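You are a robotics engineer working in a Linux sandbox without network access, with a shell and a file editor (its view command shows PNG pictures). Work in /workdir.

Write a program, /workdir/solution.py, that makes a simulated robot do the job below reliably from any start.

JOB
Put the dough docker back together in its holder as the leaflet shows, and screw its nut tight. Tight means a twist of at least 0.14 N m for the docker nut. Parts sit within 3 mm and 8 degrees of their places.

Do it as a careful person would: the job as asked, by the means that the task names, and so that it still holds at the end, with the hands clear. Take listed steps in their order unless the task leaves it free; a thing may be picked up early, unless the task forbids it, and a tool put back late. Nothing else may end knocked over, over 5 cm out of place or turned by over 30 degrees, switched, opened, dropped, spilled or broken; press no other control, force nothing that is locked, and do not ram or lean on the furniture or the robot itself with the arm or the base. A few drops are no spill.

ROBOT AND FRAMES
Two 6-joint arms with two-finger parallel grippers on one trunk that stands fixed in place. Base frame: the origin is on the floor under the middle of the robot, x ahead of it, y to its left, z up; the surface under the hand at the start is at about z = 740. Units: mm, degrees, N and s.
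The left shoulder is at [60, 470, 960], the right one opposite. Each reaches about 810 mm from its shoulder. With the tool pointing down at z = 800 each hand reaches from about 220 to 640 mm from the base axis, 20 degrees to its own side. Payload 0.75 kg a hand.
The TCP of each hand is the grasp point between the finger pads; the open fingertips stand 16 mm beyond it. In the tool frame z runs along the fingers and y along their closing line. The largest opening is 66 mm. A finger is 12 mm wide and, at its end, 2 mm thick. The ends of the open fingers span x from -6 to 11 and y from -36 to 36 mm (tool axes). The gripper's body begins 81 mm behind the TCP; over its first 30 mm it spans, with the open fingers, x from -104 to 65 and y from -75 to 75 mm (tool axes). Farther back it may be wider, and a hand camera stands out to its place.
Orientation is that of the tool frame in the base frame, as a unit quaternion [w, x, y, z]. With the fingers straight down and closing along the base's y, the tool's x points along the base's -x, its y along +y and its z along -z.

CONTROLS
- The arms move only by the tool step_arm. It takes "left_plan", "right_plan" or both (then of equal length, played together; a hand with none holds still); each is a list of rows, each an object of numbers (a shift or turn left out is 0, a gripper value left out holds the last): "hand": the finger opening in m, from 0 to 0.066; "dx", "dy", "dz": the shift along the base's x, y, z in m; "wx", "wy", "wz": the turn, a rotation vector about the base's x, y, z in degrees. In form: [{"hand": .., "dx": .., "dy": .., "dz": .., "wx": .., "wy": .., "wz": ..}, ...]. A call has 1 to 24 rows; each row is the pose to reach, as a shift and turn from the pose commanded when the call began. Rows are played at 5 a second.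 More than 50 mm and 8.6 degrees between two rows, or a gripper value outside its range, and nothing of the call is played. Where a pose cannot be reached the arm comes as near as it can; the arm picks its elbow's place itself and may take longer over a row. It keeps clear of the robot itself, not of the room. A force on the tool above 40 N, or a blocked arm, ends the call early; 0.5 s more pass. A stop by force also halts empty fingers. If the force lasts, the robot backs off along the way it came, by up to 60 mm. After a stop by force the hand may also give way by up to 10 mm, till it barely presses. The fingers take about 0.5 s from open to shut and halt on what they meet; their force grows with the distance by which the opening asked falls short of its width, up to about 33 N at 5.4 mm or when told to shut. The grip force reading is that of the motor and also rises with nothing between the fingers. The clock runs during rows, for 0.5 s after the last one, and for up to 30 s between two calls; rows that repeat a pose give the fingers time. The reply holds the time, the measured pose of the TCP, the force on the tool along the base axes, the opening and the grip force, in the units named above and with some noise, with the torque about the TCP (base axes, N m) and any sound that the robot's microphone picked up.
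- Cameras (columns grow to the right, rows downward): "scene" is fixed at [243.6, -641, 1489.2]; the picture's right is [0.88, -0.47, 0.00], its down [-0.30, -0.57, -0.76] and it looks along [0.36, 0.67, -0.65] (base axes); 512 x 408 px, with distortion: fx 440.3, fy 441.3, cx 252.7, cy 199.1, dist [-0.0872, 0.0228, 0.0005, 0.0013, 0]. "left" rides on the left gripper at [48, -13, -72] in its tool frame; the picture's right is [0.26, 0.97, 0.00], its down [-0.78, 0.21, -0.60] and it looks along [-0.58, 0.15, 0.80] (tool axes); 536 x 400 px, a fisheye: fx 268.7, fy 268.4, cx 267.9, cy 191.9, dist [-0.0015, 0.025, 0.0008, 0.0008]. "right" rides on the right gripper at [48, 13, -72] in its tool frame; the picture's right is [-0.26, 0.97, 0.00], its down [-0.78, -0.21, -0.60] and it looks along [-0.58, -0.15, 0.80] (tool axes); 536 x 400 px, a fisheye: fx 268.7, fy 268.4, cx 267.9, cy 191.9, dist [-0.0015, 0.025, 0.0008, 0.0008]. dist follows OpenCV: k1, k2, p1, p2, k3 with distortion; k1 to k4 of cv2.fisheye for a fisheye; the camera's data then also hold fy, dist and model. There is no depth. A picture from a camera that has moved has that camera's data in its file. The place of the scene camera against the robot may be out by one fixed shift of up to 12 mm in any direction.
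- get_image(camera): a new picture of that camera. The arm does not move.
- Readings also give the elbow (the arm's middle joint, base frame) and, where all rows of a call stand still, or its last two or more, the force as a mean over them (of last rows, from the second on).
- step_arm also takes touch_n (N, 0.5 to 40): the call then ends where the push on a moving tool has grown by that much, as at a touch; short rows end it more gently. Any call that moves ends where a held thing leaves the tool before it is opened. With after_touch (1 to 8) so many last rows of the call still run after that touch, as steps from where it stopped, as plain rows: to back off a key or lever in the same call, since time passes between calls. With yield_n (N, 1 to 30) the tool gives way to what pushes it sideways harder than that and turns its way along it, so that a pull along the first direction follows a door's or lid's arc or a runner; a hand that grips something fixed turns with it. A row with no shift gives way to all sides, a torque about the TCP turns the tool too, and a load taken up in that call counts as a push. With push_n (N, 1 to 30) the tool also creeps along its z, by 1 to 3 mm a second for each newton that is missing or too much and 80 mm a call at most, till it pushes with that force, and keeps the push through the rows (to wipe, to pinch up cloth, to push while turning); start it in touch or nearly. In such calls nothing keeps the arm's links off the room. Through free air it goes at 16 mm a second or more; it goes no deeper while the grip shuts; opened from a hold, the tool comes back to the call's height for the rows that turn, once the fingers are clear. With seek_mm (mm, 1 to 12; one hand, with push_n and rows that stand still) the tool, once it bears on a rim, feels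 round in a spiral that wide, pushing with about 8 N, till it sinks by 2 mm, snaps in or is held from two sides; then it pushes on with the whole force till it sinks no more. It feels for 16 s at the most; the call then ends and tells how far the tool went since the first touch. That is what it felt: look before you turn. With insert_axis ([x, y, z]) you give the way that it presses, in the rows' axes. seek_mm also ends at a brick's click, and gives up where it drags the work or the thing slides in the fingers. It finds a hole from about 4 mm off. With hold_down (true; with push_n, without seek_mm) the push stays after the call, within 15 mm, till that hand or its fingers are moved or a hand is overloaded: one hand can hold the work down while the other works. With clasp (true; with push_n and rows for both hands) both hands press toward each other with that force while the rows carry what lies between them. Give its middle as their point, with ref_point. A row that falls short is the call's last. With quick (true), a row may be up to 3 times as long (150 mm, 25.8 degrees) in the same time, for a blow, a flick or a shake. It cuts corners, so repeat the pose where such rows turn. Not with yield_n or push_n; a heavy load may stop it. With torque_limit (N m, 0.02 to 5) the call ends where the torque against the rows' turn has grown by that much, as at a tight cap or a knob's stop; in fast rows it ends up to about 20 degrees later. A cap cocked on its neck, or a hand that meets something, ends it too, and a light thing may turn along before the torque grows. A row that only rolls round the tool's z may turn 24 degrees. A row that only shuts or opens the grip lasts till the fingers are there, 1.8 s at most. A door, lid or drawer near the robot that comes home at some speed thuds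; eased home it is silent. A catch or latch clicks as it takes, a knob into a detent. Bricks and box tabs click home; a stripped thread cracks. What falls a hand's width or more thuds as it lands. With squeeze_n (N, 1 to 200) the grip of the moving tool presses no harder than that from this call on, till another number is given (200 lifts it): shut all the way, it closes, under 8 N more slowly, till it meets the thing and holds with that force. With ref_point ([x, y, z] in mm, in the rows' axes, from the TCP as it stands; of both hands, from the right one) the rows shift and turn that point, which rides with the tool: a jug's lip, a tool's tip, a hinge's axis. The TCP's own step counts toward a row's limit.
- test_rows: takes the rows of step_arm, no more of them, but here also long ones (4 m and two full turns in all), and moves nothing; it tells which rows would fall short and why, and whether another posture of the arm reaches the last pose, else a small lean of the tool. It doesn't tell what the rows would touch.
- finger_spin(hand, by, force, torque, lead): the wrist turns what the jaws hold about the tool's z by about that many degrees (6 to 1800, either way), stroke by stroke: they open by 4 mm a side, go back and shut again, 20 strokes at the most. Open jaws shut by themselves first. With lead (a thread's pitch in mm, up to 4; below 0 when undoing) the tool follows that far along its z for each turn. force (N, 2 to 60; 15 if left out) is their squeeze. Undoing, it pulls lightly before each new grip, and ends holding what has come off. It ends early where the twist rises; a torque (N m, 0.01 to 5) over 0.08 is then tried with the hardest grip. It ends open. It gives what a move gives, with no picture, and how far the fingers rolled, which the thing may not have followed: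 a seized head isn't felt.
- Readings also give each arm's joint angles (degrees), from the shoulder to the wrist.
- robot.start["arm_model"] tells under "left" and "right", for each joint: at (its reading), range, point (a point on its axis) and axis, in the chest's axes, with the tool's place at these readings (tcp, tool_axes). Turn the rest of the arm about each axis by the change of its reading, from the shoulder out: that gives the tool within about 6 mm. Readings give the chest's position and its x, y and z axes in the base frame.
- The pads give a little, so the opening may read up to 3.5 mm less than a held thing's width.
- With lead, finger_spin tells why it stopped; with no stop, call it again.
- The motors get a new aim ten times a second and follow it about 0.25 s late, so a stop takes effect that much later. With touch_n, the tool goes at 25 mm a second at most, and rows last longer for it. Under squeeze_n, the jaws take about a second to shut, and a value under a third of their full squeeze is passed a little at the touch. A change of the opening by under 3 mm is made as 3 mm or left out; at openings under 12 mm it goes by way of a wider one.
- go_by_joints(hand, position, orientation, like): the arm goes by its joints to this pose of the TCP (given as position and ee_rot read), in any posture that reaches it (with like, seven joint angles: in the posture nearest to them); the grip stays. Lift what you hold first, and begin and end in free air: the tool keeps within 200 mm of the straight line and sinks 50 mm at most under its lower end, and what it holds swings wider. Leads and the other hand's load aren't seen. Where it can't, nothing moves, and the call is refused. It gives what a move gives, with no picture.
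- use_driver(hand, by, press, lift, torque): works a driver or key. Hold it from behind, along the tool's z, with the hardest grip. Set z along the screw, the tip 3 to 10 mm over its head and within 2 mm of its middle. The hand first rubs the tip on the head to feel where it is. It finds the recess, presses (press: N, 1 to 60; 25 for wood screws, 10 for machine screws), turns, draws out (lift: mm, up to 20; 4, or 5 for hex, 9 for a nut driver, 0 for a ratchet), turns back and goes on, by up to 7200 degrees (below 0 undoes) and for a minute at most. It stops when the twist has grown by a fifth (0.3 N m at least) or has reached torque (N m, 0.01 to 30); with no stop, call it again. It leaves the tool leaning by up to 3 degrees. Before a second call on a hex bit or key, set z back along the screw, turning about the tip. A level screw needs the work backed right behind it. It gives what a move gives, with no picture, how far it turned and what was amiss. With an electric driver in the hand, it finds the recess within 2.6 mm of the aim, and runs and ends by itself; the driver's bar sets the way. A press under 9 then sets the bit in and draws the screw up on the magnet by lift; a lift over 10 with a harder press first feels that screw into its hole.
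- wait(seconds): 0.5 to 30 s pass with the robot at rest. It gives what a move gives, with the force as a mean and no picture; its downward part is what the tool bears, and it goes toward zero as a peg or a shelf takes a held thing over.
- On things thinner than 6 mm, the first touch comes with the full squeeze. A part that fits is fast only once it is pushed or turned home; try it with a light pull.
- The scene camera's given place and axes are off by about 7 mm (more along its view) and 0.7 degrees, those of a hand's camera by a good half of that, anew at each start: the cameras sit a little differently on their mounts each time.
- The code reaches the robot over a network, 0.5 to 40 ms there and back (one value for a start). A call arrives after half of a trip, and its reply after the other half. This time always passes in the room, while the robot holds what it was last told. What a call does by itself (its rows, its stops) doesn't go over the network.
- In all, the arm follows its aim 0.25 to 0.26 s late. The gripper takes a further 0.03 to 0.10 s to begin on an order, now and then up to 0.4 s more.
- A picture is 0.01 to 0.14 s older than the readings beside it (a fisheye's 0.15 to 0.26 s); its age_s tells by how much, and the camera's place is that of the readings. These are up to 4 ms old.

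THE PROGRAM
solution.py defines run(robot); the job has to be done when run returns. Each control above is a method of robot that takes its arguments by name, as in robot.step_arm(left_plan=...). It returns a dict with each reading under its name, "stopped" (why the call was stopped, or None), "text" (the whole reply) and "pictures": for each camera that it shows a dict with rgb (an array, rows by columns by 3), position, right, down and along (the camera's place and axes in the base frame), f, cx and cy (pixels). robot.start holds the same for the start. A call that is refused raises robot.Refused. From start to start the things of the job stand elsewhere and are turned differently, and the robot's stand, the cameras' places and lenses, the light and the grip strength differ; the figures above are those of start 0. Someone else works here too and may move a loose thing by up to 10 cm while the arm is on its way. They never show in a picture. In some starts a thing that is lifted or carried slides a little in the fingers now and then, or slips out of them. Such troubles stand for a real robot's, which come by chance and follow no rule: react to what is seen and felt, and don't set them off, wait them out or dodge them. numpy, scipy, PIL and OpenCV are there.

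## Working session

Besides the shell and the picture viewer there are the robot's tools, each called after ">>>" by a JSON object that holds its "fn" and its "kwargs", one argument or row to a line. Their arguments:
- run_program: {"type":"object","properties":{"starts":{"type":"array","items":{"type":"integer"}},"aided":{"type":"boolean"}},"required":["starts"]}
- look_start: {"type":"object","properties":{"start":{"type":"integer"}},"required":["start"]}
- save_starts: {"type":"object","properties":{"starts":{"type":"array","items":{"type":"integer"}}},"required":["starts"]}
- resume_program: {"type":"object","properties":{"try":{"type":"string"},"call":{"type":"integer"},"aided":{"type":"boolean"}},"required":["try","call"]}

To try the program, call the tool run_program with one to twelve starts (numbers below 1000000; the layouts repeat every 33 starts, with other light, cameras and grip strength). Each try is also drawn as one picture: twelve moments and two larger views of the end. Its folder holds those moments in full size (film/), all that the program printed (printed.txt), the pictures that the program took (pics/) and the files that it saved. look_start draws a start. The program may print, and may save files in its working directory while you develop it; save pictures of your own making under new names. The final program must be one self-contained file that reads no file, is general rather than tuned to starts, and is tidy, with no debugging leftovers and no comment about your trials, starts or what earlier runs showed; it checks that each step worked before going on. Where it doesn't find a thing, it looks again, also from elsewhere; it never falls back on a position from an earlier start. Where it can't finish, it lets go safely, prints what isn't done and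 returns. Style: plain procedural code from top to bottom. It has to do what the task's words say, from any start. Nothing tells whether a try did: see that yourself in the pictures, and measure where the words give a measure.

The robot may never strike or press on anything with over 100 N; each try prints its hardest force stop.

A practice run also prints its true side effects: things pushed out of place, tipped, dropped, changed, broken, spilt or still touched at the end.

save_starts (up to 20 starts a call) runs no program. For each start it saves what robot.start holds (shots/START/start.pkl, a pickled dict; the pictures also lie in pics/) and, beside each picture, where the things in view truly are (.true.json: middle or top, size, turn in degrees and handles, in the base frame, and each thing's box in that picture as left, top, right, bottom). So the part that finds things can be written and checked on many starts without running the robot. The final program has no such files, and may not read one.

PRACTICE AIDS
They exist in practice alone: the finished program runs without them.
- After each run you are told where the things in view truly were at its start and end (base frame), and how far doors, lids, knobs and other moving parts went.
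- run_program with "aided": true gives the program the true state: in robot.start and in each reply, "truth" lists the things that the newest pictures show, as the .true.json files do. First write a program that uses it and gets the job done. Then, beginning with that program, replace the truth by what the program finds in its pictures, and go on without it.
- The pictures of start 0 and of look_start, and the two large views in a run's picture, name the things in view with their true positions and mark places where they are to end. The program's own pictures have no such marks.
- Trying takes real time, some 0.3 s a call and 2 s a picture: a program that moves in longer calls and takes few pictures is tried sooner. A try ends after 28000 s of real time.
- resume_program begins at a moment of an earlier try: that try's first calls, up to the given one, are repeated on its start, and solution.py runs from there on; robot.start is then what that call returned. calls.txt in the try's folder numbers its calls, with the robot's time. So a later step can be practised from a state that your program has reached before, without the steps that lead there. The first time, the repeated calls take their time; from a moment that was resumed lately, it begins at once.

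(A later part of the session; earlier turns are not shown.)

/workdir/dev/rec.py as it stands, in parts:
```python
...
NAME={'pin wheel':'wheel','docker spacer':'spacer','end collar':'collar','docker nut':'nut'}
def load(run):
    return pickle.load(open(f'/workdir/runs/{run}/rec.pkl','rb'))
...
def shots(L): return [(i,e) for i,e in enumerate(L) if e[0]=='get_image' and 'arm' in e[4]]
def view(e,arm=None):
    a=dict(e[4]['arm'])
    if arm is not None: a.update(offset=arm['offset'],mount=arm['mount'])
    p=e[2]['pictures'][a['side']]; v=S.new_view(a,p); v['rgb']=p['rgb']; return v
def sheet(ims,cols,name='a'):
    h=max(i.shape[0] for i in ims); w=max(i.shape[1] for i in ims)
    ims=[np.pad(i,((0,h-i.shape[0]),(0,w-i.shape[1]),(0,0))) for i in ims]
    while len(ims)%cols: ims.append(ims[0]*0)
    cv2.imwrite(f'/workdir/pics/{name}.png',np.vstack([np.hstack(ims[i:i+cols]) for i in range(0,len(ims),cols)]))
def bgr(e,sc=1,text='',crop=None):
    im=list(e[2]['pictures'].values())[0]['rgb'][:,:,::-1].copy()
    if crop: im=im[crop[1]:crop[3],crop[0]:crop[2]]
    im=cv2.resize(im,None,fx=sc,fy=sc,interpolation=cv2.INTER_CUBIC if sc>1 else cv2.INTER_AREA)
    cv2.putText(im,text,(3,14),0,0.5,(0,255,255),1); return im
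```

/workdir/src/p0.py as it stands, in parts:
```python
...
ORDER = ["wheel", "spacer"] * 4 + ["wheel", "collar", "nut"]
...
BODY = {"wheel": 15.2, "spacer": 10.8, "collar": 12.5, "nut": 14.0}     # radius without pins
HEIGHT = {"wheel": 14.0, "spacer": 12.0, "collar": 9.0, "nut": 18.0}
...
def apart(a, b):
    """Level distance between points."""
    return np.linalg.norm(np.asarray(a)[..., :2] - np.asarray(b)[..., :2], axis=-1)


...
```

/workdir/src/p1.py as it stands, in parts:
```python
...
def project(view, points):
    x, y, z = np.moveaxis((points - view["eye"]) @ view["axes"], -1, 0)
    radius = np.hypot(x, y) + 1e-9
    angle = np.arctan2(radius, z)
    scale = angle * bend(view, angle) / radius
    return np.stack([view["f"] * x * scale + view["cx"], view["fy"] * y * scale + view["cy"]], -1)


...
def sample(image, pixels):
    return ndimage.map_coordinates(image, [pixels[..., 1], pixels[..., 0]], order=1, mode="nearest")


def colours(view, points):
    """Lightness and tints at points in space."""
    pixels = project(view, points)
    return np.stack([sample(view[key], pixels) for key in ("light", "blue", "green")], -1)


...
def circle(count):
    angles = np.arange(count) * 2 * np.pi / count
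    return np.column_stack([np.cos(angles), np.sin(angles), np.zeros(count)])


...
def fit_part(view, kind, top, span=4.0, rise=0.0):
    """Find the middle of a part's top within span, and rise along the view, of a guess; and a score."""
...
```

```bash
cd /workdir/dev; cat > data.py <<'E'
from rec import *
def cat_of(t):
    kind=NAME[t['name']]; c=np.array(t['centre']); tilt=min(t['tilt'],180-t['tilt'])
    onplate=abs(c[0]-570)<45 and abs(c[1])<131
    if c[2]>775: return 'high'
    return ('flat' if tilt<4 and (onplate or c[2]<740+S.HEIGHT[kind]/2+1.6) else 'side' if tilt>80 else 'lean')+(' plate' if onplate else '')
def truemap(w):
    # true xy -> my xy, by the holder
    h=w['holder']; R=h['axes']@np.array([[0,1,0],[-1,0,0],[0,0,1.]])
    return lambda c: h['axle']+R@(np.array(c)-[570,80,740])
R23=[f'023_start{s}' for s in (33,36,37,38,39,40,41,42,43,44,46,47)]
E
cat > an35.py <<'E'
from data import *
ims=[]
for run in R23:
    st,L,D=load(run); m=truemap(D['world']); done=[]
    for i,e in shots(L):
        if 'get_bearings' in e[3]: continue
        v=None
        for t in e[2]['truth']:
            if t['name'] not in NAME: continue
            c=cat_of(t)
            if c in('flat','high') or t['centre'] in done: continue
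            v=v or view(e); p=m(t['centre']); d=np.linalg.norm(p-v['eye'])
            q=S.project(v,p)
            if d>260 or not(60<q[0]<470 and 50<q[1]<350) or S.sample(v['light'],q[None])[0]<-1.1 and NAME[t['name']]!='nut': continue
            done.append(t['centre']); r=48
            ims.append(bgr(e,2,f"{run[9:]} {NAME[t['name']][0]} {c} {t['tilt']}",(int(q[0])-r,int(q[1])-r,int(q[0])+r,int(q[1])+r)))
print(len(ims)); sheet(ims[:60],10)
E
python3 an35.py
```

```text
72
```

View /workdir/pics/a.png

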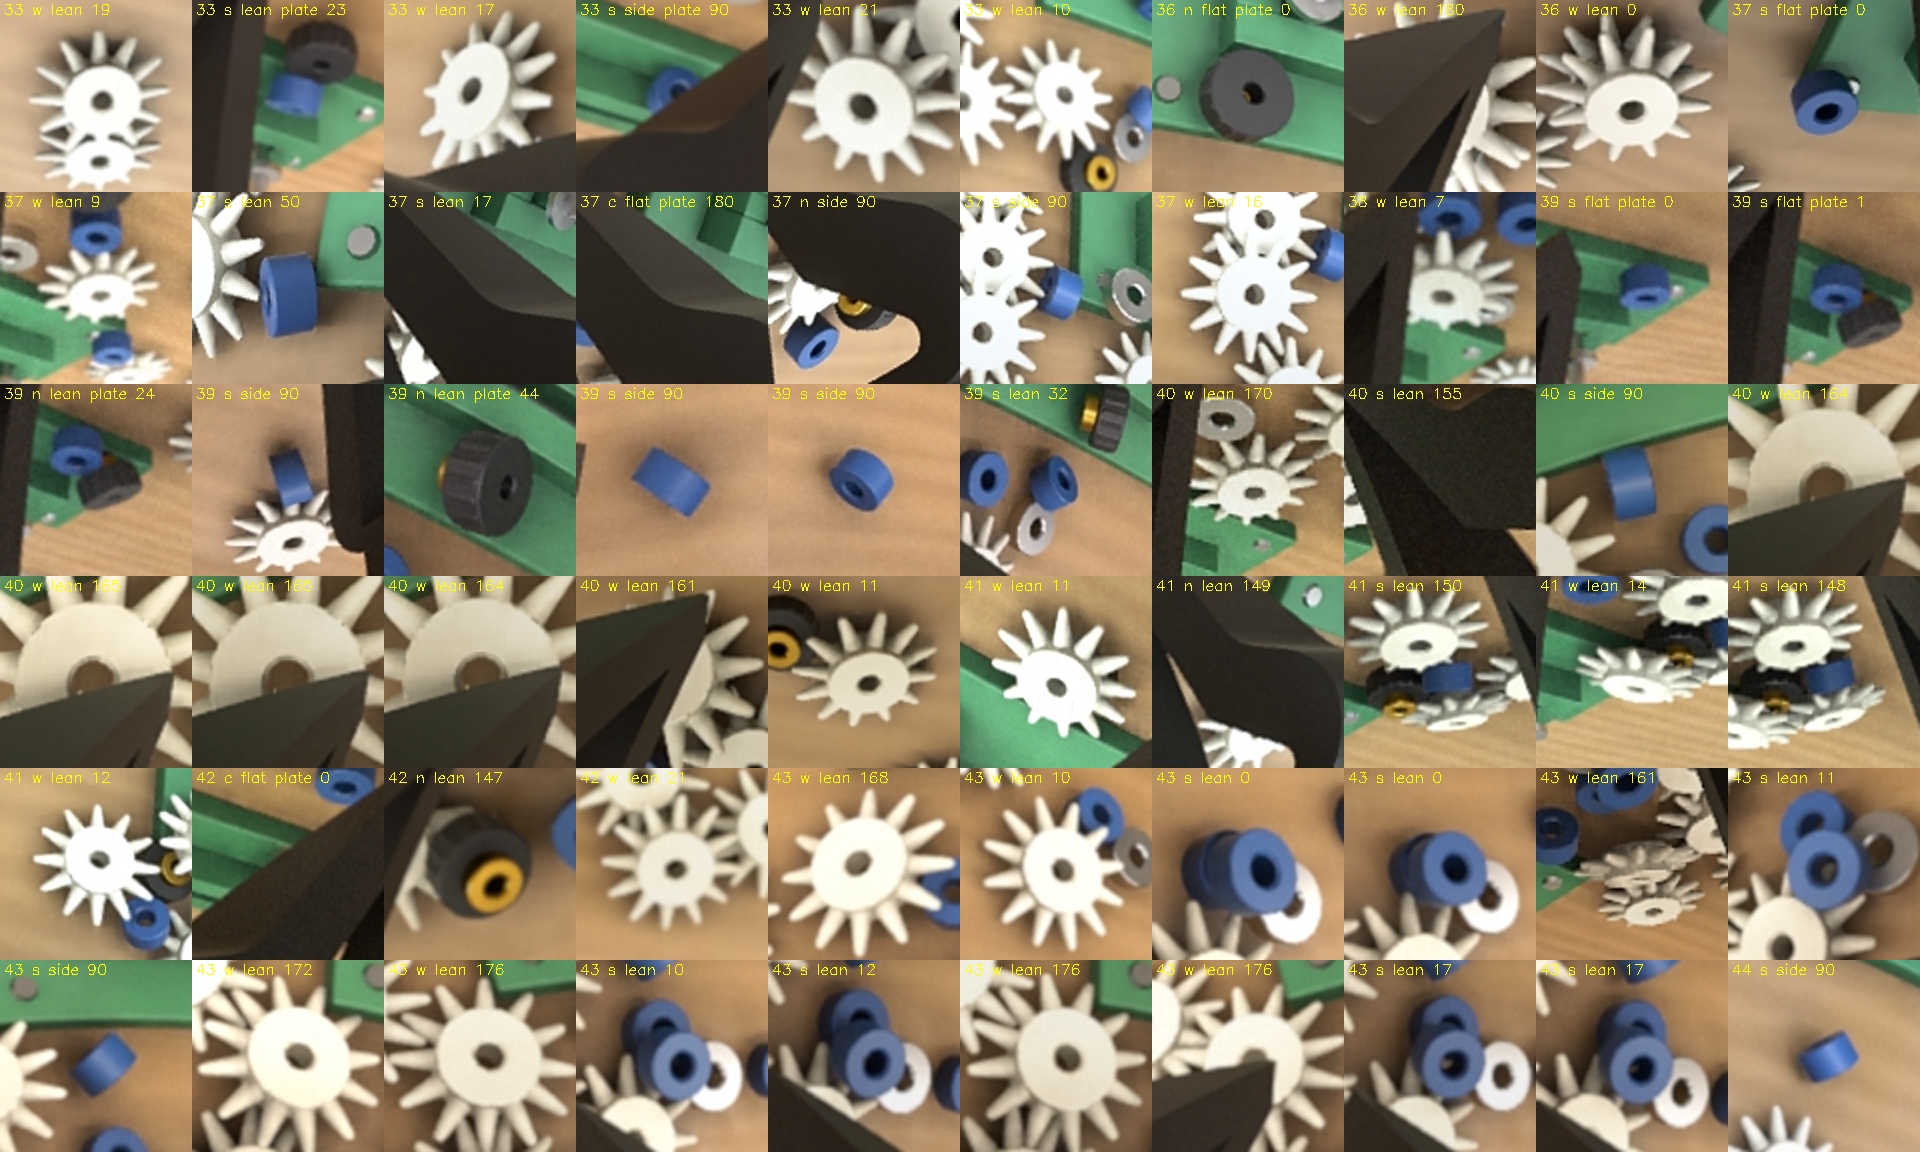

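```bash
cd /workdir/dev; cat > insp.py <<'E'
from data import *
R21=[f'021_start{s}' for s in (0,1,2,4,5,6,7,8,9,10,11)]+['020_start3']
def inspects(runs=R21):
    for run in runs:
        st,L,D=load(run); w=D['world']
        for i,e in shots(L):
            if 'inspect' in e[3]:
                on=sorted([(t['centre'][2],NAME[t['name']]) for t in e[2]['truth'] if t['name'] in NAME and S.apart(np.array(t['centre']),np.array([570,80]))<5])
                top=on[-1] if on else (0,'')
                n=int(np.argmin(np.abs(np.array([0,789,802,815,828,841,854,867,880,893,904,925])-top[0])))
                yield run,e,w,n
E
cat > an36.py <<'E'
from insp import *
ims={}
for run,e,w,n in inspects():
    if n not in (0,1,2,3,8,9,10,11) or (run,n) in ims: continue
    v=view(e); lev=782+sum(S.HEIGHT[k] for k in S.ORDER[:n])+(7 if n==11 else 0); c=np.r_[w['tip'][:2],lev]
    q=S.project(v,c).astype(int); r=int(24*v['f']/np.linalg.norm(c-v['eye'])); sc=80/r
    im=np.pad(e[2]['pictures']['left']['rgb'][:,:,::-1],((100,100),(100,100),(0,0)))[q[1]+100-r:q[1]+100+r,q[0]+100-r:q[0]+100+r]
    im=cv2.resize(im,(160,160),interpolation=cv2.INTER_CUBIC)
    for p in S.project(v,c+S.circle(12)*8): cv2.circle(im,tuple(((p-q+r+0.5)*sc).astype(int)),1,(0,0,255),-1)
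    ims[run,n]=im
sheet([ims.get((run,n),np.zeros((160,160,3),np.uint8)) for n in (0,1,2,3,9,10,11) for run in R21[:11]],11)
E
python3 an36.py
```

```text
(no output)
```

View /workdir/pics/a.png

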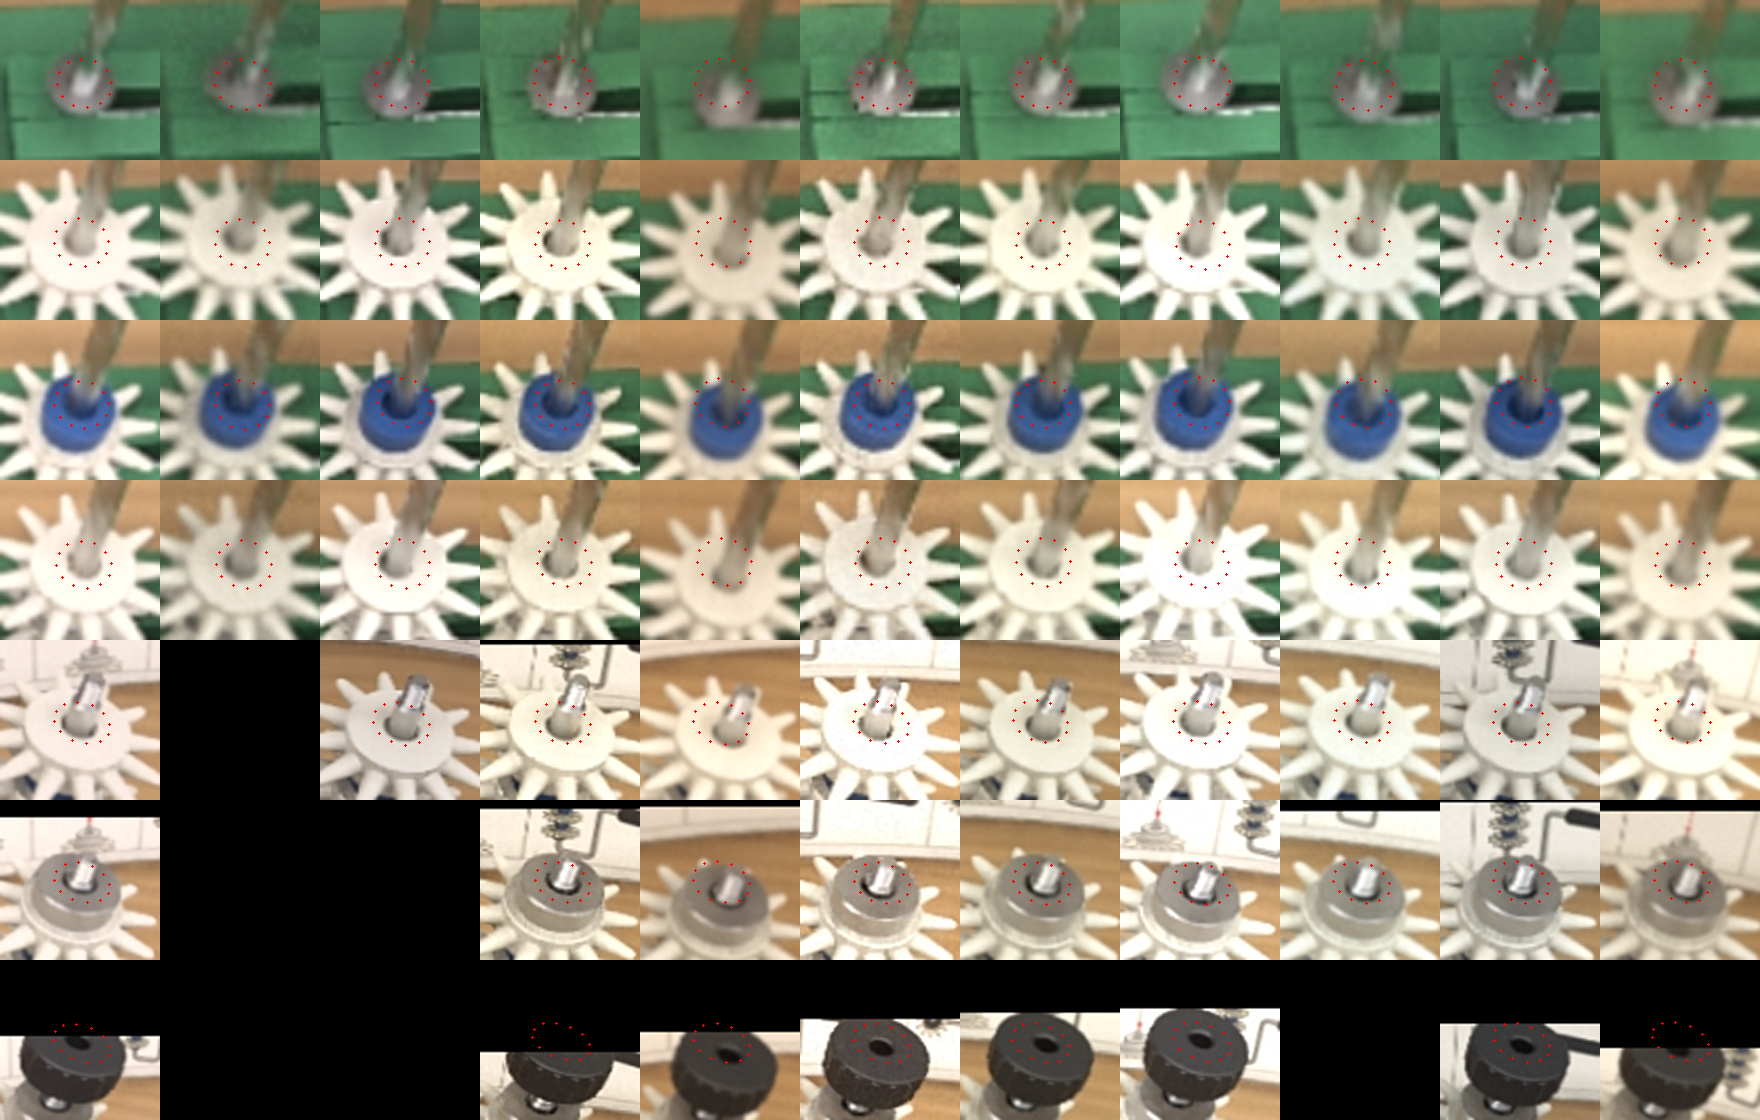

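```bash
cd /workdir/dev; cat > an37.py <<'E'
from insp import *
import collections
R=collections.defaultdict(list)
def face(v,tip,level,kind):
    ring=S.circle(24); ring=ring[ring@(v['eye']-tip)>0]
    pts=np.vstack([np.r_[tip[:2],level+S.HEIGHT[kind]*h]+ring*r for h,r in ((1,0.75*S.BODY[kind]),(0.6,0.75*S.BODY[kind]))])
    return np.median(S.colours(v,pts),0)
for run,e,w,n in inspects():
    v=view(e)
    for m,ok in ((n-1,True),(n,False)):
        if not 0<=m<11: continue
        kind=S.ORDER[m]; level=782+sum(S.HEIGHT[k] for k in S.ORDER[:m])+(7 if kind=='nut' else 0)
        R[kind+('0' if m==0 else ''),ok].append(np.r_[face(v,w['tip'],level,kind),S.fit_part(v,kind,np.r_[w['tip'][:2],level+S.HEIGHT[kind]])[1]])
np.set_printoptions(precision=2)
for k in sorted(R): a=np.array(R[k]); print(k,len(a),'min',a.min(0),'max',a.max(0))
E
python3 an37.py
```

```text
('collar', False) 13 min [ 0.34  0.38 -0.03  0.2 ] max [ 0.42  0.47 -0.02  0.27]
('collar', True) 10 min [-0.16  0.37 -0.04  0.32] max [-0.05  0.4  -0.03  0.39]
('nut', False) 10 min [-0.11 -0.04 -0.04  0.19] max [0.46 0.44 0.01 0.3 ]
('nut', True) 8 min [-1.08  0.36 -0.06  0.21] max [-0.78  0.48 -0.05  0.53]
('spacer', False) 48 min [ 0.24  0.38 -0.03  0.18] max [ 0.37  0.46 -0.01  0.27]
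('spacer', True) 49 min [-0.58  1.24 -0.1   0.51] max [-0.38  1.39 -0.06  0.59]
('wheel', False) 49 min [-0.5   0.33 -0.1   0.2 ] max [-0.02  1.3  -0.06  0.4 ]
('wheel', True) 49 min [ 0.36  0.4  -0.07  0.2 ] max [ 0.52  0.55 -0.01  0.34]
('wheel0', False) 11 min [-0.3   0.47 -0.01  0.22] max [-0.21  0.52  0.06  0.3 ]
('wheel0', True) 12 min [ 0.42  0.41 -0.04  0.26] max [ 0.5   0.49 -0.01  0.33]
```

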